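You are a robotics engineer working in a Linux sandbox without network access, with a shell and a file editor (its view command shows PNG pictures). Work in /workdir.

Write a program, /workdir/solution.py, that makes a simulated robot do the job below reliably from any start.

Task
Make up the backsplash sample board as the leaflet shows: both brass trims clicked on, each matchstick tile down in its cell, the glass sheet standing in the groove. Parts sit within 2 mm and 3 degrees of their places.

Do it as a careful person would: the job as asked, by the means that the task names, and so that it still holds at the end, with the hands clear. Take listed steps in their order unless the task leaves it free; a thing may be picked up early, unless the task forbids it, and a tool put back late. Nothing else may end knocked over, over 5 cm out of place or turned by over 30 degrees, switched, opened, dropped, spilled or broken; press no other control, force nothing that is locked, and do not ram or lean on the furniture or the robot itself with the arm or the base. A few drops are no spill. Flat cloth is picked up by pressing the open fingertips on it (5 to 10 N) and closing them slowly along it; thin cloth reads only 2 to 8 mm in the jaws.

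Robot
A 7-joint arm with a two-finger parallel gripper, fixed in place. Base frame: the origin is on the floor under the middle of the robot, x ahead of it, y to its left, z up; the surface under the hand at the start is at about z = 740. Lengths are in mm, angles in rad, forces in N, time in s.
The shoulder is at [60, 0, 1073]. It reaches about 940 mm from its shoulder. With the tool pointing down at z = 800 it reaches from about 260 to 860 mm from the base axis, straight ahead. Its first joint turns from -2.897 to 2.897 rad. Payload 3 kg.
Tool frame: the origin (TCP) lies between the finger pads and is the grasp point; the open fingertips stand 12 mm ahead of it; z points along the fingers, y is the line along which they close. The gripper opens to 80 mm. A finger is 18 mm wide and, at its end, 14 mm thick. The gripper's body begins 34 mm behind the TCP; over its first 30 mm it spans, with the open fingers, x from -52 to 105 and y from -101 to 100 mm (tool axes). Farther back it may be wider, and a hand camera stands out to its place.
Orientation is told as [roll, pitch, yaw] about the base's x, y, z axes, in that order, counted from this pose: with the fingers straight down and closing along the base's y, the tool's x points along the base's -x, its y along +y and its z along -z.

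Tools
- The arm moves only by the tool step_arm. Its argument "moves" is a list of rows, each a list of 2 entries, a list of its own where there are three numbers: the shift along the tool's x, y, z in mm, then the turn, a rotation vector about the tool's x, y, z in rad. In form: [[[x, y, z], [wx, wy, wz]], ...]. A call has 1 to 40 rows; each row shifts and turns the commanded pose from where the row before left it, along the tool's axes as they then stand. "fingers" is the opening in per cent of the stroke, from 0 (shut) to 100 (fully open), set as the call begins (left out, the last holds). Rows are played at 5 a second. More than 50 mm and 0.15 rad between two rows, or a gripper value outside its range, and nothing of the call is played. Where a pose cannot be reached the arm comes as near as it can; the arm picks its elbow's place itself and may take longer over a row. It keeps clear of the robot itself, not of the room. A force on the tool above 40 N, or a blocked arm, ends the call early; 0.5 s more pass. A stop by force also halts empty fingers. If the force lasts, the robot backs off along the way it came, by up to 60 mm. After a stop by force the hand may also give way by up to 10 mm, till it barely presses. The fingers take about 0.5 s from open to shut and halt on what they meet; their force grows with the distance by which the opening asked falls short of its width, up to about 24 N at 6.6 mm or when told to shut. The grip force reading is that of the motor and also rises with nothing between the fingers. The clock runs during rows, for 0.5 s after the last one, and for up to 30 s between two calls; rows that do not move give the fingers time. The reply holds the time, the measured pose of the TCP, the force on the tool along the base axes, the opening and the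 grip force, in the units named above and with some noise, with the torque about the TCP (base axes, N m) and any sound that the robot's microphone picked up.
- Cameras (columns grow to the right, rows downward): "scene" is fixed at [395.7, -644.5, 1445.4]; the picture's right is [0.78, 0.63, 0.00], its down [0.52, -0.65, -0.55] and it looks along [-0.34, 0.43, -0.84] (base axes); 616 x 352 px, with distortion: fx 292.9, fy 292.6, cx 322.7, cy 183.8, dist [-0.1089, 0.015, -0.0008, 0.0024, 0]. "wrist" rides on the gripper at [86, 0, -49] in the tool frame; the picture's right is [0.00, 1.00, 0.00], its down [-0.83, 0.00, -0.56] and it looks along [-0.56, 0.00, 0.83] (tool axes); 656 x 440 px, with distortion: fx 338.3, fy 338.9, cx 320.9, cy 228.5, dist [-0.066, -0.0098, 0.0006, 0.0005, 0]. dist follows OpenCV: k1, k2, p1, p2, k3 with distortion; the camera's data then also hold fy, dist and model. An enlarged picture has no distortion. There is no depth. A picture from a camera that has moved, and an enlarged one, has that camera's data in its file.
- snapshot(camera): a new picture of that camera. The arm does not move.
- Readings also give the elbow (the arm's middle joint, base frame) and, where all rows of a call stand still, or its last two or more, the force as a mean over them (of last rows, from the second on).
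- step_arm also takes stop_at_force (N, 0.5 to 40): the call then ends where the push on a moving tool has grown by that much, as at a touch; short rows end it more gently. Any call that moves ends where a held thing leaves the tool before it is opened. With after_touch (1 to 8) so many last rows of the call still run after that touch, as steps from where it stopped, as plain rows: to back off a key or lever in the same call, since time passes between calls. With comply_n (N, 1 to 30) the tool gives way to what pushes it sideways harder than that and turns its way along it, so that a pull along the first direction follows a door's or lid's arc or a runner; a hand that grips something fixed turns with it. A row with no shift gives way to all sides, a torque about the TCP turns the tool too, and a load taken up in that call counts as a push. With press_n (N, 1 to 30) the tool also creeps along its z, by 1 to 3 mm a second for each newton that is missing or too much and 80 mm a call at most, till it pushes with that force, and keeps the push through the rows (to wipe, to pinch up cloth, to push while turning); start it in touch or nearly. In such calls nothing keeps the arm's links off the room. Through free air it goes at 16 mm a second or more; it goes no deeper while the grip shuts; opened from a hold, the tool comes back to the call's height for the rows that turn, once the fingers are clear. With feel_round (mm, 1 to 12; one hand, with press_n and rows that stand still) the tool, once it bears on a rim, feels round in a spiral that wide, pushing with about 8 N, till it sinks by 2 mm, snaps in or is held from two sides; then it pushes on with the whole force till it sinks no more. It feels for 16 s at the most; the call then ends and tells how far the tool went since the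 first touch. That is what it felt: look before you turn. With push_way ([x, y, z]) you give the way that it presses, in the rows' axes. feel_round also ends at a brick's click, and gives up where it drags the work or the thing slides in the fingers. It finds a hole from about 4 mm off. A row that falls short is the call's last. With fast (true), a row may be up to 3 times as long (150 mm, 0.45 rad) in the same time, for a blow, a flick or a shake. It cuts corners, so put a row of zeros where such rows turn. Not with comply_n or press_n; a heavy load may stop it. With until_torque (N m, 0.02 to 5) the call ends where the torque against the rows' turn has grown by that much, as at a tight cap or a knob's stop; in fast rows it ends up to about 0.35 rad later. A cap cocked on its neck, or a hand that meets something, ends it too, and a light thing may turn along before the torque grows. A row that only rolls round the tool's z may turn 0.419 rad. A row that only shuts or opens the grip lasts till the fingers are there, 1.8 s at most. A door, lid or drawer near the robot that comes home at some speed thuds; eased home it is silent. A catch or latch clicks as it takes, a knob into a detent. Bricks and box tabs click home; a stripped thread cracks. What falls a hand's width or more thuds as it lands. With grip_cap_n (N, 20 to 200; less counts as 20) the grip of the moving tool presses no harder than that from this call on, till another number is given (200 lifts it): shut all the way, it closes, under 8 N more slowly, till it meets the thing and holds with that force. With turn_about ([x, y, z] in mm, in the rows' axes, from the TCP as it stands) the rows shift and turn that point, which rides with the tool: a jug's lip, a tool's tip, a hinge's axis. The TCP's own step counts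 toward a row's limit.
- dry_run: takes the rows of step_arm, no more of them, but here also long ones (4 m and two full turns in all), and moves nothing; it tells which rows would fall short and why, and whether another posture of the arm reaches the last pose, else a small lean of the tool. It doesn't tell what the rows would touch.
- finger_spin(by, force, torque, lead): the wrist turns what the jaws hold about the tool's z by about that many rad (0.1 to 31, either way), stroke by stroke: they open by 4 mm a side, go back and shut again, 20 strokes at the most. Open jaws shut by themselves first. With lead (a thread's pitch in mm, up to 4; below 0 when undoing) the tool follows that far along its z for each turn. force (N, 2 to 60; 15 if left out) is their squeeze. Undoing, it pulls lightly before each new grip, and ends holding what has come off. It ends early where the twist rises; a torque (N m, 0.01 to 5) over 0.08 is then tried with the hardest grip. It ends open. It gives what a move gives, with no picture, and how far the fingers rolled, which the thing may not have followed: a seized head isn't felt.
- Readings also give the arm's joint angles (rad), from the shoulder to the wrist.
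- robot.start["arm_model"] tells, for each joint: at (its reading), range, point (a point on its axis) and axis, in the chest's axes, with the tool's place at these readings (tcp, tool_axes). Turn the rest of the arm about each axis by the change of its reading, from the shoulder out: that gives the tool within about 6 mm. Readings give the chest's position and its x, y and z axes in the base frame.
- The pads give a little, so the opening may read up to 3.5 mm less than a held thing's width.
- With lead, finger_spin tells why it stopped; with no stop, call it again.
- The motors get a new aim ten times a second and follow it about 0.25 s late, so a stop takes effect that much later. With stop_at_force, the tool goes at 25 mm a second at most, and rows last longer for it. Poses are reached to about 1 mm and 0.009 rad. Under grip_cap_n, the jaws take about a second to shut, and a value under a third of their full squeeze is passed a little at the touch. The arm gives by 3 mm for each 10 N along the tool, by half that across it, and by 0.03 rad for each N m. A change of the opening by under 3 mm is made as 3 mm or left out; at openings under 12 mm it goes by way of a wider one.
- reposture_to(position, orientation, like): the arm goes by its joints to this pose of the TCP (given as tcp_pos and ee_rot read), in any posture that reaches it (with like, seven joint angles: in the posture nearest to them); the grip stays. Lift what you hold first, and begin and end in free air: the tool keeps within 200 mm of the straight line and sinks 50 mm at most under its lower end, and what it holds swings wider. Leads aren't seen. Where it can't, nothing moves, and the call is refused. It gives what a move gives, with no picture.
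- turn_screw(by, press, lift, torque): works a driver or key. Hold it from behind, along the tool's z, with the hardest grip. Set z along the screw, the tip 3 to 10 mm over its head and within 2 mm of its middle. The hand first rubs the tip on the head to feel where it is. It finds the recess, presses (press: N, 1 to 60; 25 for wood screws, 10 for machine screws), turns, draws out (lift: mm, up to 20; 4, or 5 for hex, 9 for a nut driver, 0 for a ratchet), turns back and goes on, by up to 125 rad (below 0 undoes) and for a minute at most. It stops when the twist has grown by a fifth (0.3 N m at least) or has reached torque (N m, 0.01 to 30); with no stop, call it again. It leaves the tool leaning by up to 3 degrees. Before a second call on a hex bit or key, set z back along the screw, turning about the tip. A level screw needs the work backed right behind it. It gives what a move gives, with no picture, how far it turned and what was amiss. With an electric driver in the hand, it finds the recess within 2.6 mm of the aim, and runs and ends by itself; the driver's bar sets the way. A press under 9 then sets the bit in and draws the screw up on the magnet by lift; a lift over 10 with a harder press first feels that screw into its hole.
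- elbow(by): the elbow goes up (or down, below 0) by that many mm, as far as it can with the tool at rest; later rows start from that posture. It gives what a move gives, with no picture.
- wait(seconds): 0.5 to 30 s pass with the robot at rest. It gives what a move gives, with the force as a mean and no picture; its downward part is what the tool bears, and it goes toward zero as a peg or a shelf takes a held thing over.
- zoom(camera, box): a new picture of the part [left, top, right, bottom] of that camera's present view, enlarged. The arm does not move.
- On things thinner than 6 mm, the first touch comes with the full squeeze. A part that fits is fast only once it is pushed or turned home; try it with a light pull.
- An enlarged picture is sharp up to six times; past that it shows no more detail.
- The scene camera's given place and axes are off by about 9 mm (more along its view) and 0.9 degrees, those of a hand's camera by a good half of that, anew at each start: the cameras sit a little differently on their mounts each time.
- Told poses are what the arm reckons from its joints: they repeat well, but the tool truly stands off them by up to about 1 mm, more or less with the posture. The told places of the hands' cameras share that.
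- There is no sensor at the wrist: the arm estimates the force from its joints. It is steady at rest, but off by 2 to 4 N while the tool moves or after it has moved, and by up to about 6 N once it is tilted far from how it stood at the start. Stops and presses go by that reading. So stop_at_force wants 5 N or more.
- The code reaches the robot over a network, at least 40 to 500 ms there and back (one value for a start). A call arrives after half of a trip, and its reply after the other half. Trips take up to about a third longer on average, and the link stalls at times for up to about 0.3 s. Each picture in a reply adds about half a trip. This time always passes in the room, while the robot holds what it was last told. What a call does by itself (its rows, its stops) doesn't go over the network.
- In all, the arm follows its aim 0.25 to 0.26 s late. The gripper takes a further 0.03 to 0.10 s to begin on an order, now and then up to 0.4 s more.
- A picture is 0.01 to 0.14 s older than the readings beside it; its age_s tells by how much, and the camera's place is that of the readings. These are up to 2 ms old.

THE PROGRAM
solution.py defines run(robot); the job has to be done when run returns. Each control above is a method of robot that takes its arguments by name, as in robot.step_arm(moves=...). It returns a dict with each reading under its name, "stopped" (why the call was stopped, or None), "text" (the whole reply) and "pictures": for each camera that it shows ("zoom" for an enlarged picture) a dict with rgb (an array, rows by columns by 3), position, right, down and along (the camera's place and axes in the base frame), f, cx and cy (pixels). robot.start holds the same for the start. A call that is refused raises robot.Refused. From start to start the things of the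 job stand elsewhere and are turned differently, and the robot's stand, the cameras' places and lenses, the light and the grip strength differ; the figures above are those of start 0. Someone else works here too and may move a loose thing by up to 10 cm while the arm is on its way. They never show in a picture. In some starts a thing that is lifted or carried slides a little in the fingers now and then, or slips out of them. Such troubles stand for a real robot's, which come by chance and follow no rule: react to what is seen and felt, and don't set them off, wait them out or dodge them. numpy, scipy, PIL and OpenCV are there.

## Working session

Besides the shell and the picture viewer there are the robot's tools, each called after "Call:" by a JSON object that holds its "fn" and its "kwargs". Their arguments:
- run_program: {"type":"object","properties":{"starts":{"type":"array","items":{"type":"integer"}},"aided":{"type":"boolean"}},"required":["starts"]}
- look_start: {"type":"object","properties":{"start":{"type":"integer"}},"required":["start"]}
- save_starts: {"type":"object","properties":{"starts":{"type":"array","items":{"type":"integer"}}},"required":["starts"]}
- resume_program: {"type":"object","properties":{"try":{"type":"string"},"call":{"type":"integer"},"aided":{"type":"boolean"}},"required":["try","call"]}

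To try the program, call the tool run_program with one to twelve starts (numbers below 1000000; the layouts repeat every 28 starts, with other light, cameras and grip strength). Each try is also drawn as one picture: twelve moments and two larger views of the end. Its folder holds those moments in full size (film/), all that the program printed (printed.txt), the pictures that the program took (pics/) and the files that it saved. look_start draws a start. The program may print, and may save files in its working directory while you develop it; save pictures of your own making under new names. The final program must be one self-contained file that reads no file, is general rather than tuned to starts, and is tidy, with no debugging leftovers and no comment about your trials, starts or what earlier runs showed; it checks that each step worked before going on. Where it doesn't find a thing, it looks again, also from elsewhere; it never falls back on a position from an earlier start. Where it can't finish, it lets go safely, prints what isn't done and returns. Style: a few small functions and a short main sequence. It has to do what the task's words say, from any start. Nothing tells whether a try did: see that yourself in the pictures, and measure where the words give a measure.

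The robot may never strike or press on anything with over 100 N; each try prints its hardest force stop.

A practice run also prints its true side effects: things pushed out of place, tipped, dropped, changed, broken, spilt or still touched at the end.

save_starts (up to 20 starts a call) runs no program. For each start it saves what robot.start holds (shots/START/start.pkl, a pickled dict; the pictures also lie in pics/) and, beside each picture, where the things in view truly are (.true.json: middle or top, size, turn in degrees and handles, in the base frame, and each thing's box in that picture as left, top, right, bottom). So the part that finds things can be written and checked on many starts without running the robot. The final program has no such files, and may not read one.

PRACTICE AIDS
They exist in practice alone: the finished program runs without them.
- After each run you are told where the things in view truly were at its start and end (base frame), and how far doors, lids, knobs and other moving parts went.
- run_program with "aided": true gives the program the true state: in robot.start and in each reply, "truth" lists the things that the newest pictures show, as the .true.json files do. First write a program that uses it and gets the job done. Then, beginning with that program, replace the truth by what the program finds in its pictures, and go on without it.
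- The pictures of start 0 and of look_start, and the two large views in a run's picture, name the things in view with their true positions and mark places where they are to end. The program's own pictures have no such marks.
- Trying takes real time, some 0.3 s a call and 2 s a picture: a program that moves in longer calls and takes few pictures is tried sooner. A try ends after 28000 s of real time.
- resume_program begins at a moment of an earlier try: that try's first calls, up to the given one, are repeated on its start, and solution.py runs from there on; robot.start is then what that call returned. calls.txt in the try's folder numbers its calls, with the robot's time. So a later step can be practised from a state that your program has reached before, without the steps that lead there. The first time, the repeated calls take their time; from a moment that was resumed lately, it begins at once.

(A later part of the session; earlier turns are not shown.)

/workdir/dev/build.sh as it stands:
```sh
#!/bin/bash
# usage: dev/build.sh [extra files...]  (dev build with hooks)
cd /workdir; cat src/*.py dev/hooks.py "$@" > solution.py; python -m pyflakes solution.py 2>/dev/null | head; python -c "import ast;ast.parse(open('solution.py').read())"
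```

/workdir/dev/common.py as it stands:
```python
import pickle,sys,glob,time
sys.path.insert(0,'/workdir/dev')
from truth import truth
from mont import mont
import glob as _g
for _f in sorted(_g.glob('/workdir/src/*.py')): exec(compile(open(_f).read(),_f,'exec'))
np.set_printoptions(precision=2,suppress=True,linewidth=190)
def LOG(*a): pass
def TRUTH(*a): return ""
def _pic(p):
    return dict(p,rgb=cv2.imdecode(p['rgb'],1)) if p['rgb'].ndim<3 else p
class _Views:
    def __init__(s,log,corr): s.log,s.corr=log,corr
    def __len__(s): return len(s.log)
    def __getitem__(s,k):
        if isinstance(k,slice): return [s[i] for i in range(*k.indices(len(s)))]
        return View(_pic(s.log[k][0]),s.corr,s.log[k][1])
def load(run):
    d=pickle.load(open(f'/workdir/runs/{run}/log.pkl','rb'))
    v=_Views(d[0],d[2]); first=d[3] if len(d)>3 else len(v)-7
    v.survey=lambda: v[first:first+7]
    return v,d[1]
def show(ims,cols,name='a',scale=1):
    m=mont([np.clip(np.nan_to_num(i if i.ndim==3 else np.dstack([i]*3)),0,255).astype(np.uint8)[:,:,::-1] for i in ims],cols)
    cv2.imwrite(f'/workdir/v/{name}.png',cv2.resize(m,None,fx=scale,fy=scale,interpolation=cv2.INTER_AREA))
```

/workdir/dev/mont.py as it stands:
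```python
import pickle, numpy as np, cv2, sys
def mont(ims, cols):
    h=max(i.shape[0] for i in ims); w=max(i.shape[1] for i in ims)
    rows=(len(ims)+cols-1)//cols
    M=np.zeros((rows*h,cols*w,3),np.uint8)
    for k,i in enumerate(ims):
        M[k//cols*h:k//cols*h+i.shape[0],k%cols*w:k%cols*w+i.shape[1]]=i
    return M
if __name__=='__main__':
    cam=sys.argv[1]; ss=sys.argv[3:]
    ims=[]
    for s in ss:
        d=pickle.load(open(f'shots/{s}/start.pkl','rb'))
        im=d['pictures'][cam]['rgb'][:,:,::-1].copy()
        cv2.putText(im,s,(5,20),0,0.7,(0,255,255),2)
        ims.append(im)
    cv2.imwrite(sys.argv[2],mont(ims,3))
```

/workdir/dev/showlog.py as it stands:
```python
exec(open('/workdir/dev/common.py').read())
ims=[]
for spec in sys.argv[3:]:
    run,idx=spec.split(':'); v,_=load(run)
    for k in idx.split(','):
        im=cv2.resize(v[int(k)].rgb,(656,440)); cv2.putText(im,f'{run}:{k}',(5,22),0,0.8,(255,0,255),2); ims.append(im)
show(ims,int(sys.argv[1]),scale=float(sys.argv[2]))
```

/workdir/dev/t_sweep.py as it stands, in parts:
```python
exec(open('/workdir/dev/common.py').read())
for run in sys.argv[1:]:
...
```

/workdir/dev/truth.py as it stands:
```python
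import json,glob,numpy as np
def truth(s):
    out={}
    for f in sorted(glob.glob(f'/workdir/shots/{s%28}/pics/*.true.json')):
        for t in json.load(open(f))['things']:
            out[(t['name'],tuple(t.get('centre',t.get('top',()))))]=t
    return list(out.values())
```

View /workdir/v/a.png

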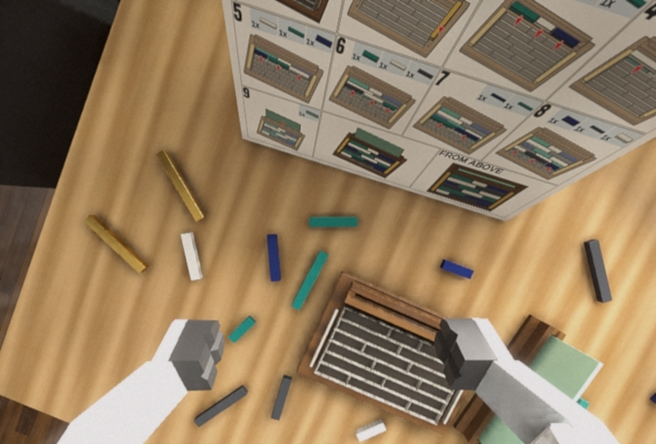

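```bash
cd /workdir && cat > dev/t_leaf.py <<'EOF'
exec(open('/workdir/dev/common.py').read())
v,b=load('033_start43'); ref=v[12].rgb.astype(np.uint8)
src=np.float32([[243,137],[507,218],[656,122],[224,0]])
quad=np.float32([[442,162],[527,184],[490,213],[428,192]])
R=cv2.getPerspectiveTransform(quad,np.float32([[620,560],[780,560],[780,680],[620,680]]))
flat=cv2.warpPerspective(ref,R,(1100,760),flags=cv2.INTER_CUBIC)
mask=np.zeros(ref.shape[:2],np.uint8); cv2.fillPoly(mask,[np.int32([[243,137],[507,218],[656,122],[656,0],[224,0]])],255)
sift=cv2.SIFT_create(contrastThreshold=0.015); up=lambda im: cv2.resize(cv2.cvtColor(im,cv2.COLOR_RGB2GRAY),None,fx=2,fy=2,interpolation=cv2.INTER_CUBIC)
refs=[]
k,d=sift.detectAndCompute(up(ref),cv2.resize(mask,None,fx=2,fy=2)); refs.append((cv2.perspectiveTransform(np.float32([[p.pt for p in k]])/2,R)[0],d))
k,d=sift.detectAndCompute(cv2.cvtColor(flat,cv2.COLOR_RGB2GRAY),cv2.warpPerspective(mask,R,(1100,760))); refs.append((np.float32([p.pt for p in k]),d))
P=np.vstack([r[0] for r in refs]); D=np.vstack([r[1] for r in refs])
runs=[f'018_start{i}' for i in range(12)]+[f'025_start{i}' for i in range(12,20)]+[f'029_start{i}' for i in range(20,23)]+[f'033_start{i}' for i in range(23,28)]
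ims=[]
for run in runs:
    v,b=load(run); best=(0,np.zeros((150,200,3)))
    for i in range(min(16,len(v))):
        im=v[i].rgb.astype(np.uint8); k,d=sift.detectAndCompute(up(im),None)
        if d is None: continue
        m=[a for a,c in cv2.BFMatcher().knnMatch(D,d,k=2) if a.distance<0.8*c.distance]
        if len(m)<10: continue
        H,inl=cv2.findHomography(np.float32([k[a.trainIdx].pt for a in m])/2,P[[a.queryIdx for a in m]],cv2.RANSAC,5)
        if H is None or inl.sum()<14: continue
        q=cv2.perspectiveTransform(np.float32([[[620,560],[780,560],[780,680],[620,680]]]),np.linalg.inv(H))[0]
        if q.min()<0 or q[:,0].max()>656 or q[:,1].max()>444: continue
        score=cv2.contourArea(q)*min(inl.sum(),40)
        if cv2.isContourConvex(q) and score>best[0]: best=(score,cv2.warpPerspective(im,H,(1100,760),flags=cv2.INTER_CUBIC)[545:695,600:800].astype(np.float32))
    im=np.ascontiguousarray(255*(best[1]/255)**0.65); cv2.putText(im,run[9:],(2,14),0,0.5,(255,0,255),2); ims.append(im)
show(ims,7)
EOF
python dev/t_leaf.py
```

```text
(no output)
```

View /workdir/v/a.png

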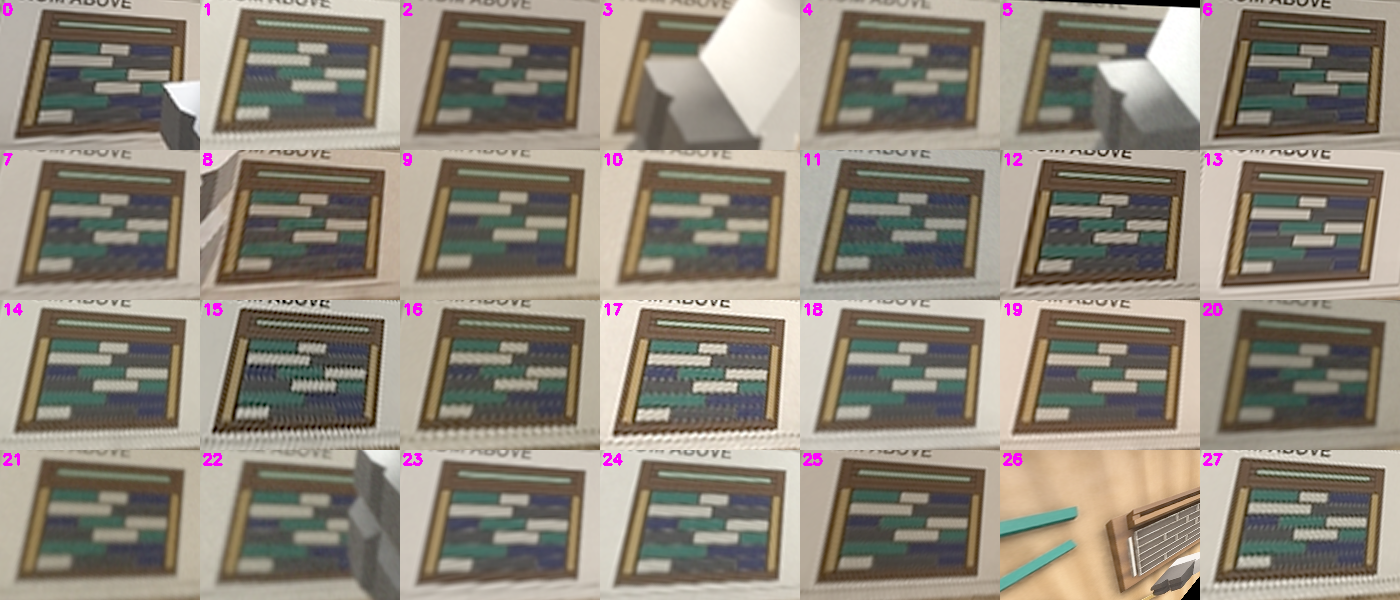

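```bash
cd /workdir && dev/build.sh
```

```text
(no output)
```

Call:
{"fn": "run_program", "kwargs": {"starts": [28,29,30,31,33,34,35,36,37,38,39,44]}}

```text
start 28: the program ran to its end; ended at 1240 s after 652 calls; force stops 0; side effects: none; picture: runs/034_start28/film.png
truly, at the start (base frame, mm): medium matchstick tile middle [451.0, 246.0, 745.0], turned 81.0 degrees; short matchstick tile middle [690.0, -265.0, 745.0], turned 112.0 degrees; medium matchstick tile middle [722.0, 166.0, 745.0], turned 106.0 degrees; long matchstick tile middle [541.0, -422.0, 745.0], turned -23.0 degrees; long matchstick tile middle [361.0, 382.0, 745.0], turned 173.0 degrees; short matchstick tile middle [620.0, 216.0, 745.0], turned -143.0 degrees; medium matchstick tile middle [661.0, -379.0, 745.0], turned -1.0 degrees; medium matchstick tile middle [362.0, -273.0, 745.0], turned -108.0 degrees; medium matchstick tile middle [539.0, 200.0, 745.0], turned -171.0 degrees; medium matchstick tile middle [547.0, 418.0, 745.0], turned 162.0 degrees; short matchstick tile middle [427.0, 163.0, 745.0], turned 16.0 degrees; long matchstick tile middle [761.0, -44.0, 745.0], turned -49.0 degrees; long matchstick tile middle [565.0, -303.0, 745.0], turned -22.0 degrees; short matchstick tile middle [753.0, -127.0, 745.0], turned -21.0 degrees; long matchstick tile middle [749.0, -424.0, 745.0], turned 15.0 degrees; short matchstick tile middle [453.0, -278.0, 745.0], turned 51.0 degrees
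truly, at the end (base frame, mm): medium matchstick tile middle [591.0, 13.0, 766.0], turned 90.0 degrees; short matchstick tile middle [629.0, 0.0, 766.0], turned 90.0 degrees; medium matchstick tile middle [630.0, -65.0, 766.0], turned 90.0 degrees; long matchstick tile middle [610.0, 52.0, 766.0], turned 90.0 degrees; long matchstick tile middle [610.0, -52.0, 766.0], turned 90.0 degrees; short matchstick tile middle [592.0, 78.0, 766.0], turned -90.0 degrees; medium matchstick tile middle [629.0, 65.0, 766.0], turned 90.0 degrees; medium matchstick tile middle [572.0, -13.0, 766.0], turned -90.0 degrees; medium matchstick tile middle [573.0, 65.0, 766.0], turned 90.0 degrees; medium matchstick tile middle [592.0, -65.0, 766.0], turned 90.0 degrees; short matchstick tile middle [573.0, -78.0, 766.0], turned -90.0 degrees; long matchstick tile middle [553.0, 52.0, 766.0], turned -90.0 degrees; long matchstick tile middle [553.0, -52.0, 766.0], turned 90.0 degrees; short matchstick tile middle [534.0, 78.0, 766.0], turned -90.0 degrees; long matchstick tile middle [749.0, -424.0, 745.0], turned 15.0 degrees; short matchstick tile middle [535.0, -78.0, 766.0], turned -91.0 degrees
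grey part: it could not be picked up
grey part: it could not be picked up
grey part: it could not be picked up
grey part: it could not be picked up
Not done: part 17 (grey)

start 29: the program ran to its end; ended at 753 s after 426 calls; force stops 0; side effects: none; picture: runs/034_start29/film.png
truly, at the start (base frame, mm): medium matchstick tile middle [885.0, -254.0, 745.0], turned 137.0 degrees; short matchstick tile middle [304.0, -314.0, 745.0], turned 17.0 degrees; medium matchstick tile middle [394.0, -262.0, 745.0], turned -146.0 degrees; long matchstick tile middle [363.0, -681.0, 745.0], turned -33.0 degrees; long matchstick tile middle [349.0, -175.0, 745.0], turned -99.0 degrees; short matchstick tile middle [550.0, -541.0, 745.0], turned 159.0 degrees; medium matchstick tile middle [76.0, -486.0, 745.0], turned 23.0 degrees; medium matchstick tile middle [214.0, -441.0, 745.0], turned -129.0 degrees; medium matchstick tile middle [791.0, -92.0, 745.0], turned -168.0 degrees; medium matchstick tile middle [668.0, -294.0, 745.0], turned -22.0 degrees; short matchstick tile middle [498.0, -113.0, 745.0], turned -65.0 degrees; long matchstick tile middle [668.0, 7.0, 745.0], turned -99.0 degrees; long matchstick tile middle [355.0, -759.0, 745.0], turned -32.0 degrees; short matchstick tile middle [59.0, -630.0, 745.0], turned 169.0 degrees; long matchstick tile middle [192.0, -698.0, 745.0], turned 159.0 degrees; short matchstick tile middle [210.0, -561.0, 745.0], turned 76.0 degrees
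truly, at the end (base frame, mm): medium matchstick tile middle [463.0, -373.0, 766.0], turned 45.0 degrees; short matchstick tile middle [481.0, -410.0, 766.0], turned 45.0 degrees; medium matchstick tile middle [435.0, -455.0, 766.0], turned -135.0 degrees; long matchstick tile middle [504.0, -359.0, 766.0], turned 45.0 degrees; long matchstick tile middle [414.0, -342.0, 766.0], turned -135.0 degrees; short matchstick tile middle [509.0, -327.0, 766.0], turned -135.0 degrees; medium matchstick tile middle [527.0, -363.0, 766.0], turned 45.0 degrees; medium matchstick tile middle [408.0, -429.0, 766.0], turned -135.0 degrees; medium matchstick tile middle [486.0, -324.0, 766.0], turned -135.0 degrees; medium matchstick tile middle [431.0, -378.0, 766.0], turned 45.0 degrees; short matchstick tile middle [385.0, -424.0, 766.0], turned -135.0 degrees; long matchstick tile middle [464.0, -319.0, 766.0], turned -135.0 degrees; long matchstick tile middle [390.0, -393.0, 766.0], turned -135.0 degrees; short matchstick tile middle [469.0, -287.0, 766.0], turned -135.0 degrees; long matchstick tile middle [431.0, -433.0, 766.0], turned -135.0 degrees; short matchstick tile middle [358.0, -398.0, 766.0], turned -134.0 degrees
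white part: the arm did not get where it was sent
Not done: part 17 (grey)

start 30: the program ran to its end; ended at 750 s after 433 calls; force stops 0; side effects: none; picture: runs/034_start30/film.png
truly, at the start (base frame, mm): medium matchstick tile middle [715.0, 136.0, 745.0], turned 120.0 degrees; short matchstick tile middle [475.0, -276.0, 745.0], turned -71.0 degrees; medium matchstick tile middle [428.0, 361.0, 745.0], turned 2.0 degrees; long matchstick tile middle [588.0, -339.0, 745.0], turned 96.0 degrees; long matchstick tile middle [677.0, 480.0, 745.0], turned 12.0 degrees; short matchstick tile middle [575.0, 428.0, 745.0], turned -22.0 degrees; medium matchstick tile middle [508.0, -406.0, 745.0], turned 130.0 degrees; medium matchstick tile middle [383.0, -208.0, 745.0], turned 94.0 degrees; medium matchstick tile middle [526.0, 367.0, 745.0], turned 172.0 degrees; medium matchstick tile middle [482.0, 483.0, 745.0], turned 167.0 degrees; short matchstick tile middle [392.0, 228.0, 745.0], turned 3.0 degrees; long matchstick tile middle [699.0, 276.0, 745.0], turned -57.0 degrees; long matchstick tile middle [735.0, -272.0, 745.0], turned 85.0 degrees; short matchstick tile middle [336.0, -53.0, 745.0], turned -125.0 degrees; long matchstick tile middle [678.0, -461.0, 745.0], turned -135.0 degrees; short matchstick tile middle [319.0, -361.0, 745.0], turned 145.0 degrees
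truly, at the end (base frame, mm): medium matchstick tile middle [580.0, 65.0, 766.0], turned 90.0 degrees; short matchstick tile middle [580.0, 0.0, 766.0], turned -90.0 degrees; medium matchstick tile middle [580.0, -65.0, 766.0], turned -90.0 degrees; long matchstick tile middle [561.0, 52.0, 766.0], turned 90.0 degrees; long matchstick tile middle [561.0, -52.0, 766.0], turned -90.0 degrees; short matchstick tile middle [541.0, 78.0, 766.0], turned -90.0 degrees; medium matchstick tile middle [542.0, 13.0, 766.0], turned 90.0 degrees; medium matchstick tile middle [522.0, -13.0, 766.0], turned 90.0 degrees; medium matchstick tile middle [523.0, 65.0, 766.0], turned 90.0 degrees; medium matchstick tile middle [542.0, -65.0, 766.0], turned 90.0 degrees; short matchstick tile middle [523.0, -78.0, 766.0], turned -90.0 degrees; long matchstick tile middle [504.0, 52.0, 766.0], turned -90.0 degrees; long matchstick tile middle [503.0, -52.0, 766.0], turned 90.0 degrees; short matchstick tile middle [485.0, 78.0, 766.0], turned -90.0 degrees; long matchstick tile middle [484.0, 0.0, 766.0], turned -90.0 degrees; short matchstick tile middle [485.0, -78.0, 766.0], turned 90.0 degrees
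The board is made up.

start 31: the program ran to its end; ended at 731 s after 418 calls; force stops 1, the hardest at 40 N; side effects: none; picture: runs/034_start31/film.png
truly, at the start (base frame, mm): medium matchstick tile middle [458.0, 205.0, 745.0], turned 3.0 degrees; short matchstick tile middle [439.0, -63.0, 745.0], turned -107.0 degrees; medium matchstick tile middle [605.0, 167.0, 745.0], turned -178.0 degrees; long matchstick tile middle [416.0, -186.0, 745.0], turned 100.0 degrees; long matchstick tile middle [379.0, 118.0, 745.0], turned 36.0 degrees; short matchstick tile middle [389.0, 210.0, 745.0], turned -93.0 degrees; medium matchstick tile middle [771.0, -372.0, 745.0], turned -66.0 degrees; medium matchstick tile middle [693.0, -359.0, 745.0], turned 132.0 degrees; medium matchstick tile middle [317.0, 338.0, 745.0], turned 77.0 degrees; medium matchstick tile middle [730.0, 81.0, 745.0], turned 88.0 degrees; short matchstick tile middle [556.0, 119.0, 745.0], turned -11.0 degrees; long matchstick tile middle [744.0, 351.0, 745.0], turned 39.0 degrees; long matchstick tile middle [489.0, -403.0, 745.0], turned 132.0 degrees; short matchstick tile middle [556.0, -315.0, 745.0], turned 111.0 degrees; long matchstick tile middle [752.0, -528.0, 745.0], turned -157.0 degrees; short matchstick tile middle [636.0, -425.0, 745.0], turned -98.0 degrees
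truly, at the end (base frame, mm): medium matchstick tile middle [630.0, 15.0, 766.0], turned -90.0 degrees; short matchstick tile middle [535.0, 28.0, 766.0], turned -90.0 degrees; medium matchstick tile middle [630.0, -115.0, 766.0], turned 90.0 degrees; long matchstick tile middle [611.0, 2.0, 766.0], turned 90.0 degrees; long matchstick tile middle [612.0, -102.0, 766.0], turned 90.0 degrees; short matchstick tile middle [535.0, -128.0, 766.0], turned 90.0 degrees; medium matchstick tile middle [592.0, -37.0, 766.0], turned -90.0 degrees; medium matchstick tile middle [593.0, -115.0, 766.0], turned 90.0 degrees; medium matchstick tile middle [573.0, 15.0, 766.0], turned 90.0 degrees; medium matchstick tile middle [573.0, -63.0, 766.0], turned 90.0 degrees; short matchstick tile middle [574.0, -128.0, 766.0], turned -90.0 degrees; long matchstick tile middle [554.0, 2.0, 766.0], turned 90.0 degrees; long matchstick tile middle [555.0, -102.0, 766.0], turned 90.0 degrees; short matchstick tile middle [630.0, -50.0, 766.0], turned 90.0 degrees; long matchstick tile middle [535.0, -50.0, 766.0], turned -90.0 degrees; short matchstick tile middle [592.0, 28.0, 766.0], turned -90.0 degrees
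The board is made up.

start 33: the program ran to its end; ended at 901 s after 458 calls; force stops 1, the hardest at 40 N; side effects: none; picture: runs/034_start33/film.png
truly, at the start (base frame, mm): medium matchstick tile middle [589.0, 430.0, 745.0], turned 79.0 degrees; short matchstick tile middle [646.0, -445.0, 745.0], turned -12.0 degrees; medium matchstick tile middle [398.0, 314.0, 745.0], turned 180.0 degrees; long matchstick tile middle [390.0, -169.0, 745.0], turned -114.0 degrees; long matchstick tile middle [603.0, 301.0, 745.0], turned 13.0 degrees; short matchstick tile middle [736.0, 57.0, 745.0], turned 153.0 degrees; medium matchstick tile middle [659.0, -349.0, 745.0], turned -101.0 degrees; medium matchstick tile middle [550.0, -342.0, 745.0], turned -95.0 degrees; medium matchstick tile middle [764.0, 222.0, 745.0], turned -81.0 degrees; medium matchstick tile middle [450.0, 380.0, 745.0], turned -158.0 degrees; short matchstick tile middle [548.0, 245.0, 745.0], turned -24.0 degrees; long matchstick tile middle [822.0, 425.0, 745.0], turned 119.0 degrees; long matchstick tile middle [759.0, -383.0, 745.0], turned 66.0 degrees; short matchstick tile middle [536.0, -435.0, 745.0], turned -128.0 degrees; long matchstick tile middle [788.0, -224.0, 745.0], turned 95.0 degrees; short matchstick tile middle [362.0, -368.0, 745.0], turned -65.0 degrees
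truly, at the end (base frame, mm): medium matchstick tile middle [591.0, -37.0, 766.0], turned 90.0 degrees; short matchstick tile middle [535.0, 28.0, 766.0], turned 90.0 degrees; medium matchstick tile middle [629.0, -115.0, 766.0], turned 90.0 degrees; long matchstick tile middle [611.0, 2.0, 766.0], turned -90.0 degrees; long matchstick tile middle [611.0, -102.0, 766.0], turned -90.0 degrees; short matchstick tile middle [592.0, 28.0, 766.0], turned 90.0 degrees; medium matchstick tile middle [630.0, 15.0, 766.0], turned -90.0 degrees; medium matchstick tile middle [591.0, -115.0, 766.0], turned -90.0 degrees; medium matchstick tile middle [573.0, 15.0, 766.0], turned -90.0 degrees; medium matchstick tile middle [573.0, -63.0, 766.0], turned 90.0 degrees; short matchstick tile middle [573.0, -128.0, 766.0], turned -90.0 degrees; long matchstick tile middle [554.0, 2.0, 766.0], turned 90.0 degrees; long matchstick tile middle [554.0, -102.0, 766.0], turned 90.0 degrees; short matchstick tile middle [630.0, -50.0, 766.0], turned -90.0 degrees; long matchstick tile middle [534.0, -50.0, 766.0], turned 90.0 degrees; short matchstick tile middle [535.0, -128.0, 766.0], turned -90.0 degrees
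The board is made up.

start 34: the program ran to its end; ended at 717 s after 408 calls; force stops 0; side effects: none; picture: runs/034_start34/film.png
truly, at the start (base frame, mm): medium matchstick tile middle [712.0, 256.0, 745.0], turned -65.0 degrees; short matchstick tile middle [507.0, -480.0, 745.0], turned 113.0 degrees; medium matchstick tile middle [473.0, 369.0, 745.0], turned 53.0 degrees; long matchstick tile middle [349.0, -241.0, 745.0], turned -19.0 degrees; long matchstick tile middle [750.0, 340.0, 745.0], turned -21.0 degrees; short matchstick tile middle [716.0, -48.0, 745.0], turned 36.0 degrees; medium matchstick tile middle [717.0, -405.0, 745.0], turned 23.0 degrees; medium matchstick tile middle [633.0, -340.0, 745.0], turned -173.0 degrees; medium matchstick tile middle [512.0, 281.0, 745.0], turned -85.0 degrees; medium matchstick tile middle [709.0, 123.0, 745.0], turned -177.0 degrees; short matchstick tile middle [496.0, 188.0, 745.0], turned -16.0 degrees; long matchstick tile middle [631.0, 181.0, 745.0], turned 70.0 degrees; long matchstick tile middle [392.0, -103.0, 745.0], turned 144.0 degrees; short matchstick tile middle [718.0, -213.0, 745.0], turned 22.0 degrees; long matchstick tile middle [515.0, -349.0, 745.0], turned 163.0 degrees; short matchstick tile middle [431.0, -486.0, 745.0], turned 58.0 degrees
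truly, at the end (base frame, mm): medium matchstick tile middle [542.0, -37.0, 766.0], turned -89.0 degrees; short matchstick tile middle [580.0, -50.0, 766.0], turned 90.0 degrees; medium matchstick tile middle [579.0, -115.0, 766.0], turned -90.0 degrees; long matchstick tile middle [561.0, 2.0, 766.0], turned 90.0 degrees; long matchstick tile middle [561.0, -102.0, 766.0], turned -90.0 degrees; short matchstick tile middle [542.0, 28.0, 766.0], turned 90.0 degrees; medium matchstick tile middle [579.0, 15.0, 766.0], turned 90.0 degrees; medium matchstick tile middle [541.0, -115.0, 766.0], turned 90.0 degrees; medium matchstick tile middle [523.0, 15.0, 766.0], turned -90.0 degrees; medium matchstick tile middle [523.0, -63.0, 766.0], turned 90.0 degrees; short matchstick tile middle [523.0, -128.0, 766.0], turned -91.0 degrees; long matchstick tile middle [504.0, 2.0, 766.0], turned 90.0 degrees; long matchstick tile middle [504.0, -102.0, 766.0], turned 90.0 degrees; short matchstick tile middle [485.0, 28.0, 766.0], turned 91.0 degrees; long matchstick tile middle [485.0, -50.0, 766.0], turned -90.0 degrees; short matchstick tile middle [485.0, -128.0, 766.0], turned 90.0 degrees
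The board is made up.

start 35: the program ran to its end; ended at 1385 s after 806 calls; force stops 0; side effects: none; picture: runs/034_start35/film.png
truly, at the start (base frame, mm): medium matchstick tile middle [753.0, 431.0, 745.0], turned -139.0 degrees; short matchstick tile middle [384.0, -201.0, 745.0], turned -107.0 degrees; medium matchstick tile middle [673.0, 201.0, 745.0], turned -76.0 degrees; long matchstick tile middle [317.0, -191.0, 745.0], turned -107.0 degrees; long matchstick tile middle [564.0, 189.0, 745.0], turned 158.0 degrees; short matchstick tile middle [447.0, 167.0, 745.0], turned 158.0 degrees; medium matchstick tile middle [387.0, -287.0, 745.0], turned -169.0 degrees; medium matchstick tile middle [334.0, -356.0, 745.0], turned 60.0 degrees; medium matchstick tile middle [351.0, 344.0, 745.0], turned -95.0 degrees; medium matchstick tile middle [556.0, 446.0, 745.0], turned -159.0 degrees; short matchstick tile middle [482.0, 257.0, 745.0], turned 34.0 degrees; long matchstick tile middle [765.0, 364.0, 745.0], turned 168.0 degrees; long matchstick tile middle [723.0, -413.0, 745.0], turned 2.0 degrees; short matchstick tile middle [737.0, -194.0, 745.0], turned -120.0 degrees; long matchstick tile middle [596.0, -303.0, 745.0], turned 34.0 degrees; short matchstick tile middle [633.0, -387.0, 745.0], turned -62.0 degrees
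truly, at the end (base frame, mm): medium matchstick tile middle [753.0, 431.0, 745.0], turned -139.0 degrees; short matchstick tile middle [579.0, 0.0, 766.0], turned -90.0 degrees; medium matchstick tile middle [579.0, -65.0, 766.0], turned -90.0 degrees; long matchstick tile middle [560.0, 52.0, 766.0], turned -90.0 degrees; long matchstick tile middle [560.0, -52.0, 766.0], turned 90.0 degrees; short matchstick tile middle [541.0, 78.0, 766.0], turned 90.0 degrees; medium matchstick tile middle [579.0, 65.0, 766.0], turned -90.0 degrees; medium matchstick tile middle [522.0, -13.0, 766.0], turned 90.0 degrees; medium matchstick tile middle [522.0, 65.0, 766.0], turned -90.0 degrees; medium matchstick tile middle [541.0, -65.0, 766.0], turned 90.0 degrees; short matchstick tile middle [522.0, -78.0, 766.0], turned -90.0 degrees; long matchstick tile middle [503.0, 52.0, 766.0], turned 90.0 degrees; long matchstick tile middle [503.0, -52.0, 766.0], turned 90.0 degrees; short matchstick tile middle [484.0, 78.0, 766.0], turned -90.0 degrees; long matchstick tile middle [484.0, 0.0, 766.0], turned 90.0 degrees; short matchstick tile middle [484.0, -78.0, 766.0], turned -90.0 degrees
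teal part: the arm did not get where it was sent
teal part: it could not be picked up
teal part: it could not be picked up
teal part: it could not be picked up
teal part: it could not be picked up
Not done: part 9 (teal)

start 36: the program ran to its end; ended at 869 s after 449 calls; force stops 0; side effects: none; picture: runs/034_start36/film.png
truly, at the start (base frame, mm): medium matchstick tile middle [462.0, 375.0, 745.0], turned 121.0 degrees; short matchstick tile middle [707.0, -3.0, 745.0], turned -148.0 degrees; medium matchstick tile middle [278.0, 301.0, 745.0], turned -82.0 degrees; long matchstick tile middle [436.0, -150.0, 745.0], turned -49.0 degrees; long matchstick tile middle [577.0, 420.0, 745.0], turned 24.0 degrees; short matchstick tile middle [730.0, 204.0, 745.0], turned -122.0 degrees; medium matchstick tile middle [440.0, -270.0, 745.0], turned -68.0 degrees; medium matchstick tile middle [525.0, -369.0, 745.0], turned -99.0 degrees; medium matchstick tile middle [710.0, 501.0, 745.0], turned -30.0 degrees; medium matchstick tile middle [365.0, 352.0, 745.0], turned 16.0 degrees; short matchstick tile middle [425.0, 237.0, 745.0], turned -2.0 degrees; long matchstick tile middle [614.0, 304.0, 745.0], turned -167.0 degrees; long matchstick tile middle [601.0, -256.0, 745.0], turned -7.0 degrees; short matchstick tile middle [715.0, 97.0, 745.0], turned -132.0 degrees; long matchstick tile middle [690.0, -384.0, 745.0], turned 138.0 degrees; short matchstick tile middle [736.0, -287.0, 745.0], turned 80.0 degrees
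truly, at the end (base frame, mm): medium matchstick tile middle [579.0, 115.0, 766.0], turned 90.0 degrees; short matchstick tile middle [579.0, 50.0, 766.0], turned -90.0 degrees; medium matchstick tile middle [580.0, -15.0, 766.0], turned -91.0 degrees; long matchstick tile middle [560.0, 102.0, 766.0], turned -90.0 degrees; long matchstick tile middle [561.0, -2.0, 766.0], turned -90.0 degrees; short matchstick tile middle [484.0, -28.0, 766.0], turned -90.0 degrees; medium matchstick tile middle [541.0, 63.0, 766.0], turned -90.0 degrees; medium matchstick tile middle [541.0, -15.0, 766.0], turned -90.0 degrees; medium matchstick tile middle [523.0, 115.0, 766.0], turned -90.0 degrees; medium matchstick tile middle [522.0, 37.0, 766.0], turned -90.0 degrees; short matchstick tile middle [522.0, -28.0, 766.0], turned -90.0 degrees; long matchstick tile middle [503.0, 102.0, 766.0], turned 90.0 degrees; long matchstick tile middle [503.0, -2.0, 766.0], turned 90.0 degrees; short matchstick tile middle [485.0, 128.0, 766.0], turned -90.0 degrees; long matchstick tile middle [484.0, 50.0, 766.0], turned 90.0 degrees; short matchstick tile middle [542.0, 128.0, 766.0], turned 90.0 degrees
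white part: the arm did not get where it was sent
Not done: part 8 (blue)

start 37: the program ran to its end; ended at 706 s after 415 calls; force stops 0; side effects: none; picture: runs/034_start37/film.png
truly, at the start (base frame, mm): medium matchstick tile middle [816.0, 312.0, 745.0], turned 112.0 degrees; short matchstick tile middle [328.0, -458.0, 745.0], turned 7.0 degrees; medium matchstick tile middle [817.0, 203.0, 745.0], turned -20.0 degrees; long matchstick tile middle [547.0, -500.0, 745.0], turned 6.0 degrees; long matchstick tile middle [388.0, 294.0, 745.0], turned -126.0 degrees; short matchstick tile middle [414.0, 189.0, 745.0], turned 45.0 degrees; medium matchstick tile middle [388.0, -287.0, 745.0], turned -86.0 degrees; medium matchstick tile middle [368.0, -51.0, 745.0], turned 5.0 degrees; medium matchstick tile middle [664.0, 151.0, 745.0], turned -110.0 degrees; medium matchstick tile middle [478.0, 421.0, 745.0], turned -21.0 degrees; short matchstick tile middle [522.0, 191.0, 745.0], turned 29.0 degrees; long matchstick tile middle [683.0, 442.0, 745.0], turned -149.0 degrees; long matchstick tile middle [807.0, -390.0, 745.0], turned 41.0 degrees; short matchstick tile middle [395.0, -165.0, 745.0], turned -96.0 degrees; long matchstick tile middle [576.0, -400.0, 745.0], turned -42.0 degrees; short matchstick tile middle [432.0, -454.0, 745.0], turned -151.0 degrees
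truly, at the end (base frame, mm): medium matchstick tile middle [592.0, -37.0, 766.0], turned 90.0 degrees; short matchstick tile middle [535.0, 28.0, 766.0], turned 90.0 degrees; medium matchstick tile middle [629.0, -115.0, 766.0], turned -90.0 degrees; long matchstick tile middle [611.0, 2.0, 766.0], turned 90.0 degrees; long matchstick tile middle [535.0, -50.0, 766.0], turned -90.0 degrees; short matchstick tile middle [535.0, -128.0, 766.0], turned 90.0 degrees; medium matchstick tile middle [630.0, 15.0, 766.0], turned -90.0 degrees; medium matchstick tile middle [573.0, -63.0, 766.0], turned 90.0 degrees; medium matchstick tile middle [573.0, 15.0, 766.0], turned -90.0 degrees; medium matchstick tile middle [591.0, -115.0, 766.0], turned -90.0 degrees; short matchstick tile middle [572.0, -128.0, 766.0], turned -90.0 degrees; long matchstick tile middle [554.0, 2.0, 766.0], turned 90.0 degrees; long matchstick tile middle [554.0, -102.0, 766.0], turned 90.0 degrees; short matchstick tile middle [630.0, -50.0, 766.0], turned -90.0 degrees; long matchstick tile middle [610.0, -102.0, 766.0], turned -90.0 degrees; short matchstick tile middle [591.0, 28.0, 766.0], turned -91.0 degrees
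The board is made up.

start 38: the program ran to its end; ended at 840 s after 478 calls; force stops 0; side effects: none; picture: runs/034_start38/film.png
truly, at the start (base frame, mm): medium matchstick tile middle [590.0, 392.0, 745.0], turned -67.0 degrees; short matchstick tile middle [458.0, 0.0, 745.0], turned -46.0 degrees; medium matchstick tile middle [616.0, 274.0, 745.0], turned 110.0 degrees; long matchstick tile middle [766.0, -277.0, 745.0], turned 175.0 degrees; long matchstick tile middle [353.0, 185.0, 745.0], turned 135.0 degrees; short matchstick tile middle [719.0, 180.0, 745.0], turned -53.0 degrees; medium matchstick tile middle [512.0, -344.0, 745.0], turned -22.0 degrees; medium matchstick tile middle [657.0, -350.0, 745.0], turned -176.0 degrees; medium matchstick tile middle [606.0, 188.0, 745.0], turned 33.0 degrees; medium matchstick tile middle [763.0, 444.0, 745.0], turned -67.0 degrees; short matchstick tile middle [476.0, 282.0, 745.0], turned -35.0 degrees; long matchstick tile middle [416.0, 85.0, 745.0], turned 133.0 degrees; long matchstick tile middle [440.0, -189.0, 745.0], turned 99.0 degrees; short matchstick tile middle [582.0, -430.0, 745.0], turned -138.0 degrees; long matchstick tile middle [802.0, -361.0, 745.0], turned -150.0 degrees; short matchstick tile middle [428.0, -401.0, 745.0], turned 1.0 degrees
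truly, at the end (base frame, mm): medium matchstick tile middle [630.0, 65.0, 766.0], turned -90.0 degrees; short matchstick tile middle [535.0, 78.0, 766.0], turned -89.0 degrees; medium matchstick tile middle [630.0, -65.0, 766.0], turned 90.0 degrees; long matchstick tile middle [611.0, 52.0, 766.0], turned -90.0 degrees; long matchstick tile middle [610.0, -52.0, 766.0], turned 90.0 degrees; short matchstick tile middle [535.0, -78.0, 766.0], turned -90.0 degrees; medium matchstick tile middle [592.0, 13.0, 766.0], turned 90.0 degrees; medium matchstick tile middle [591.0, -65.0, 766.0], turned 90.0 degrees; medium matchstick tile middle [573.0, 65.0, 766.0], turned 90.0 degrees; medium matchstick tile middle [573.0, -13.0, 766.0], turned -90.0 degrees; short matchstick tile middle [573.0, -78.0, 766.0], turned -90.0 degrees; long matchstick tile middle [553.0, 52.0, 766.0], turned 90.0 degrees; long matchstick tile middle [554.0, -52.0, 766.0], turned 90.0 degrees; short matchstick tile middle [630.0, 0.0, 766.0], turned -90.0 degrees; long matchstick tile middle [535.0, 0.0, 766.0], turned -90.0 degrees; short matchstick tile middle [592.0, 78.0, 766.0], turned 90.0 degrees
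The board is made up.

start 39: the program ran to its end; ended at 887 s after 452 calls; force stops 0; side effects: none; picture: runs/034_start39/film.png
truly, at the start (base frame, mm): medium matchstick tile middle [175.0, 739.0, 745.0], turned 72.0 degrees; short matchstick tile middle [826.0, 347.0, 745.0], turned -135.0 degrees; medium matchstick tile middle [367.0, 647.0, 745.0], turned 47.0 degrees; long matchstick tile middle [450.0, 228.0, 745.0], turned 68.0 degrees; long matchstick tile middle [151.0, 535.0, 745.0], turned 19.0 degrees; short matchstick tile middle [505.0, 713.0, 745.0], turned -142.0 degrees; medium matchstick tile middle [598.0, 27.0, 745.0], turned 55.0 degrees; medium matchstick tile middle [875.0, 266.0, 745.0], turned 69.0 degrees; medium matchstick tile middle [217.0, 667.0, 745.0], turned 139.0 degrees; medium matchstick tile middle [583.0, 599.0, 745.0], turned -82.0 degrees; short matchstick tile middle [308.0, 550.0, 745.0], turned 74.0 degrees; long matchstick tile middle [461.0, 760.0, 745.0], turned 48.0 degrees; long matchstick tile middle [703.0, 279.0, 745.0], turned 50.0 degrees; short matchstick tile middle [578.0, 157.0, 745.0], turned 127.0 degrees; long matchstick tile middle [749.0, 217.0, 745.0], turned 71.0 degrees; short matchstick tile middle [825.0, 145.0, 745.0], turned 87.0 degrees
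truly, at the end (base frame, mm): medium matchstick tile middle [506.0, 526.0, 766.0], turned -45.0 degrees; short matchstick tile middle [429.0, 468.0, 766.0], turned -45.0 degrees; medium matchstick tile middle [597.0, 434.0, 766.0], turned -44.0 degrees; long matchstick tile middle [501.0, 503.0, 766.0], turned 135.0 degrees; long matchstick tile middle [485.0, 413.0, 766.0], turned -45.0 degrees; short matchstick tile middle [540.0, 358.0, 766.0], turned 135.0 degrees; medium matchstick tile middle [516.0, 463.0, 766.0], turned 136.0 degrees; medium matchstick tile middle [520.0, 430.0, 766.0], turned 135.0 degrees; medium matchstick tile middle [465.0, 486.0, 766.0], turned 135.0 degrees; medium matchstick tile middle [570.0, 408.0, 766.0], turned -46.0 degrees; short matchstick tile middle [567.0, 385.0, 766.0], turned -45.0 degrees; long matchstick tile middle [461.0, 463.0, 766.0], turned -45.0 degrees; long matchstick tile middle [535.0, 390.0, 766.0], turned 135.0 degrees; short matchstick tile middle [551.0, 481.0, 766.0], turned 134.0 degrees; long matchstick tile middle [574.0, 430.0, 766.0], turned 135.0 degrees; short matchstick tile middle [469.0, 509.0, 766.0], turned 135.0 degrees
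The board is made up.

start 44: the program ran to its end; ended at 813 s after 390 calls; force stops 0; side effects: none; picture: runs/034_start44/film.png
truly, at the start (base frame, mm): medium matchstick tile middle [660.0, 302.0, 745.0], turned 36.0 degrees; short matchstick tile middle [445.0, -22.0, 745.0], turned -107.0 degrees; medium matchstick tile middle [451.0, 143.0, 745.0], turned 92.0 degrees; long matchstick tile middle [614.0, -325.0, 745.0], turned -96.0 degrees; long matchstick tile middle [364.0, 140.0, 745.0], turned -23.0 degrees; short matchstick tile middle [615.0, 539.0, 745.0], turned 143.0 degrees; medium matchstick tile middle [438.0, -374.0, 745.0], turned -135.0 degrees; medium matchstick tile middle [542.0, -305.0, 745.0], turned -18.0 degrees; medium matchstick tile middle [745.0, 250.0, 745.0], turned 150.0 degrees; medium matchstick tile middle [719.0, 428.0, 745.0], turned 164.0 degrees; short matchstick tile middle [548.0, 294.0, 745.0], turned -33.0 degrees; long matchstick tile middle [755.0, 183.0, 745.0], turned 8.0 degrees; long matchstick tile middle [753.0, 100.0, 745.0], turned -42.0 degrees; short matchstick tile middle [452.0, 43.0, 745.0], turned 58.0 degrees; long matchstick tile middle [783.0, -318.0, 745.0], turned -17.0 degrees; short matchstick tile middle [381.0, -208.0, 745.0], turned 34.0 degrees
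truly, at the end (base frame, mm): medium matchstick tile middle [629.0, 115.0, 766.0], turned 90.0 degrees; short matchstick tile middle [535.0, 128.0, 766.0], turned -90.0 degrees; medium matchstick tile middle [629.0, -15.0, 766.0], turned 91.0 degrees; long matchstick tile middle [611.0, 102.0, 766.0], turned -90.0 degrees; long matchstick tile middle [535.0, 50.0, 766.0], turned -90.0 degrees; short matchstick tile middle [592.0, 128.0, 766.0], turned 90.0 degrees; medium matchstick tile middle [591.0, 63.0, 766.0], turned -90.0 degrees; medium matchstick tile middle [592.0, -15.0, 766.0], turned 90.0 degrees; medium matchstick tile middle [573.0, 115.0, 766.0], turned 90.0 degrees; medium matchstick tile middle [573.0, 37.0, 766.0], turned 90.0 degrees; short matchstick tile middle [572.0, -28.0, 766.0], turned -90.0 degrees; long matchstick tile middle [554.0, 102.0, 766.0], turned 90.0 degrees; long matchstick tile middle [553.0, -2.0, 766.0], turned -90.0 degrees; short matchstick tile middle [629.0, 50.0, 766.0], turned 90.0 degrees; long matchstick tile middle [611.0, -2.0, 766.0], turned 90.0 degrees; short matchstick tile middle [535.0, -28.0, 766.0], turned 90.0 degrees
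white part: the arm did not get where it was sent
The board is made up.
```

```bash
cd /workdir && python dev/ev.py runs/034_start*; python dev/ev.py 034_start28:16 14 034_start35:8;  grep -h TROUBLE runs/034_*/log.txt | grep "did not get" | cut -c1-700
```

```text
034_start28 0:SLID 5:SLID 6:pf,SLID 14:sl 15:sl2 16:hn40,tr4 18:ge2,rp
034_start29 0:SLID 1:pf,SLID 2:rp 3:tr,slip2 5:sl,SLID 8:sl 18:ge
034_start30 6:pf 7:pf,ns 9:ns 10:ns 11:ns 13:ns 14:ns 16:rp 17:ns 18:ge2,rp
034_start31 1:rp 8:sl 9:f40 16:ns,sl,sw4 18:ge
034_start33 0:hn 1:sl,SLID 7:f40 13:sl2 14:sl 16:ns,sl,sw4,SLID 18:ge
034_start34 1:rp 4:SLID 12:SLID 15:sl 16:sl 18:ge2
034_start35 0:ns,rp 2:ns,tr,lo,slip2 3:ns 4:ns 5:ns 6:ns 7:ns 8:tr4,sl40 9:ns,SLID3 10:ns 11:ns 12:ns 13:ns 14:ns 15:ns 16:ns,sl5 17:ns 18:ge2
034_start36 0:pf 3:slip,SLID 9:tr,slip2 10:sl 14:sl 15:sl 17:sl,rp 18:ge2
034_start37 5:ns 7:SLID 8:sl2 13:SLID 14:sl2 18:ge
034_start38 1:sl2 2:rp 5:hn2,sl3 9:lo 11:sl 16:sl 18:ge2
034_start39 1:sl 11:sl 12:pf 13:sl 14:sl 15:sl2 17:sl 18:ge
034_start44 4:SLID 5:tr,slip2 8:SLID 11:SLID 18:ge
034_start28 ===== 16 grey 100.0 call 362
grip [ 748.26 -423.49] 808.12 [-26. 0.] 15.0 29.0 turn 0.83
v87 hover None
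v88 fallen? 0.0 [ 0. 0. 15.] 0.0
grip [ 748.99 -423.75] 808.87 [-26. 0.] 15.0 22.0 turn 0.84
v89 hover None
v90 fallen? 0.0 [ 0. 0. 15.] 0.0
grip [ 749.05 -423.65] 808.86 [-26. 0.] 15.0 29.0 turn 0.84
v91 hover None
v92 fallen? 0.0 [ 0. 0. 15.] 0.0
grip [ 749.18 -423.79] 809.05 [-26. 0.] 15.0 22.0 turn 0.84
v93 hover None
v94 fallen? 0.0 [ 0. 0. 15.] 0.0
grip [ 749.29 -423.73] 809.11 [-26. 0.] 15.0 29.0 turn 0.84
034_start35 ===== 8 teal 74.0 call 222
slide [757.34 433.17 764.73] 820.92 by [-39.42 -6.77 -1.2 ] turn 3.28 tilt 0.35 refused 0
touched False -4.0
v58 fallen? 0.0 [ 0. 0. 12.7] 0.0
slide [757.82 433.35 764.73] 821.43 by [-39.4 -6.92 -1.2 ] turn 3.28 tilt 0.35 refused 0
touched False -4.0
v59 fallen? 0.0 [ 0. 0. 12.7] 0.0
slide [757.84 433.16 764.73] 821.34 by [-39.41 -6.83 -1.2 ] turn 3.28 tilt 0.35 refused 0
touched False -4.0
v60 fallen? 0.0 [ 0. 0. 12.7] 0.0
slide [757.76 432.99 764.73] 821.19 by [-39.37 -7.07 -1.2 ] turn 3.29 tilt 0.35 refused 0
touched False -4.0
v61 fallen? 0.0 [ 0. 0. 12.7] 0.0
slide [758.15 433.22 764.73] 821.64 by [-38.65 -10.29 -1.2 ] turn 3.29 tilt 0.35 refused 0
TROUBLE the arm did not get where it was sent t: 206.3 | tcp_pos: [303.5, -313.6, 809.2] | ee_rot: [0.0, 0.004, 1.861] | force: [0.5, -0.1, -0.7] | torque: [-0.13, -0.11, 0.0] | width: 0.0 | grasp_force: 8.0 | joint angles: [-1.232, 0.188, 0.274, 2.721, -0.216, 0.243, -2.615] | elbow: [126.0, -121.8, 1368.9] | joints allow a turn about the tool's z of: [5.585, -1.745] | chest position: [0.1, 0.1, 1072.9] | chest axes: [[1.0, 0.0, 0.0001], [0.0, 1.0, 0.0], [-0.0001, 0.0, 1.0]] | stopped in row 4: the held thing left the tool; the commanded pose is now the measured one
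TROUBLE the arm did not get where it was sent t: 159.0 | tcp_pos: [570.1, -9.5, 874.6] | ee_rot: [0.002, -0.007, 2.924] | force: [1.2, -2.0, 0.1] | torque: [0.13, 0.1, -0.03] | width: 0.0 | grasp_force: 26.2 | joint angles: [-0.267, 0.229, 0.241, 2.358, -0.099, 0.572, -2.871] | elbow: [208.9, -20.0, 1363.0] | joints allow a turn about the tool's z of: [5.76, -0.873] | chest position: [-0.0, 0.0, 1072.9] | chest axes: [[1.0, 0.0001, 0.0], [-0.0001, 1.0, 0.0], [0.0, 0.0, 1.0]] | stopped in row 22: the held thing left the tool; the commanded pose is now the measured one
TROUBLE the arm did not get where it was sent t: 395.1 | tcp_pos: [524.4, -368.7, 857.8] | ee_rot: [0.0, 0.0, 1.416] | force: [0.9, 0.4, -0.5] | torque: [-0.03, 0.0, -0.16] | width: 0.0 | grasp_force: 22.5 | joint angles: [-0.749, 0.443, 0.079, 2.059, -0.058, 0.642, -2.047] | elbow: [217.9, -138.0, 1323.0] | joints allow a turn about the tool's z of: [4.712, -2.094] | chest position: [-0.3, 0.1, 1073.1] | chest axes: [[1.0, 0.0, 0.0002], [0.0, 1.0, -0.0002], [-0.0002, 0.0002, 1.0]] | stopped in row 6: the held thing left the tool; the commanded pose is now the measured one
TROUBLE the arm did not get where it was sent t: 279.1 | tcp_pos: [612.9, -324.2, 865.8] | ee_rot: [0.0, 0.003, 1.473] | force: [0.6, -0.3, -0.8] | torque: [-0.06, 0.09, -0.1] | width: 0.0 | grasp_force: 23.6 | joint angles: [-0.182, 0.578, -0.375, 1.857, 0.29, 0.759, -2.187] | elbow: [287.2, -72.0, 1296.1] | joints allow a turn about the tool's z of: [4.712, -2.094] | chest position: [0.2, -0.0, 1073.1] | chest axes: [[1.0, 0.0, -0.0001], [0.0, 1.0, 0.0], [0.0001, 0.0, 1.0]] | stopped in row 6: the held thing left the tool; the commanded pose is now the measured one
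```

```bash
cd /workdir && python dev/showlog.py 4 0.55 034_start28:87,88,89 034_start35:58 034_start29:-1 034_start36:-1 034_start35:-1 034_start28:-1; grep -h "^final" runs/034_start29/log.txt | sed -n 17p;  grep -h "^final" runs/034_start36/log.txt | sed -n 8p; grep -E "^(cal|board|pressed)" runs/034_start35/log.txt | cut -c1-60 | head -16; grep -h "^touched" runs/03[34]_*/log.txt | awk '{printf "%s ", $3}'
```

```text
final grey [3.76 1.73 0.12] 0.73
final blue [-0.09 -0.98  4.82] 0.61
cal 0.96 [543.38  -1.4  748.27]
cal 0.48 [515.34  -0.81 750.88]
cal 0.99 [533.77 -10.43 748.37]
cal 0.98 [534.83  10.58 747.47]
cal 0.98 [534.37  10.92 747.91]
cal 1.0 [523.18   5.15 748.04]
board [532.6    0.01] -0.09 19
pressed -2.66 [-4.3, -1.8, 16.9] 0 tilt 0.0
pressed -3.62 [-4.6, 1.5, 13.4] 1 tilt 0.0
pressed -3.76 [1.2, 0.0, 1.4] 1 tilt 0.0
pressed -3.78 [1.6, 0.2, 1.5] 1 tilt 0.0
pressed -3.84 [0.5, 0.2, -1.0] 1 tilt 0.0
pressed -3.64 [0.3, -0.6, 0.8] 1 tilt 0.0
pressed -3.96 [-0.1, -2.1, -0.1] 1 tilt 0.0
pressed -4.01 [-0.5, -1.5, 1.9] 1 tilt 0.0
pressed -3.78 [-0.9, -1.8, 0.5] 1 tilt 0.0
0.36 -0.12 0.36 -0.12 -0.85 1.33 1.09 1.09 1.33 -1.58 0.12 -0.61 -1.09 -0.36 0.36 0.61 -1.09 -1.09 -0.85 -1.33 0.36 -0.36 4.48 0.36 -0.36 -4.0 0.12 -0.12 0.12 0.12 0.12 -0.36 0.36 0.12 -0.12 -0.61 1.58 0.85 -0.12 0.36 0.36 -0.36 -0.36 -0.61 -0.61 -4.0 -4.0 -4.0 -4.0 -4.0 -4.0 -4.0 -4.0 -4.0 -4.0 -4.0 -4.0 -4.0 -4.0 -4.0 -4.0 -4.0 -4.0 -4.0 -4.0 -4.0 -4.0 -4.0 -4.0 -4.0 -4.0 -4.0 -4.0 -4.0 -4.0 -4.0 -4.0 -4.0 -4.0 -4.0 -4.0 -4.0 -4.0 -4.0 -4.0 -4.0 -4.0 -4.0 -4.0 -4.0 -0.12 0.85 0.61 -0.36 -4.0 -1.58 -4.0 -1.82 -0.85 -0.61 -0.61 -0.36 -0.36 -0.61 -0.61 -0.12 0.61 0.61 0.12 0.36 0.36 -0.12 
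```

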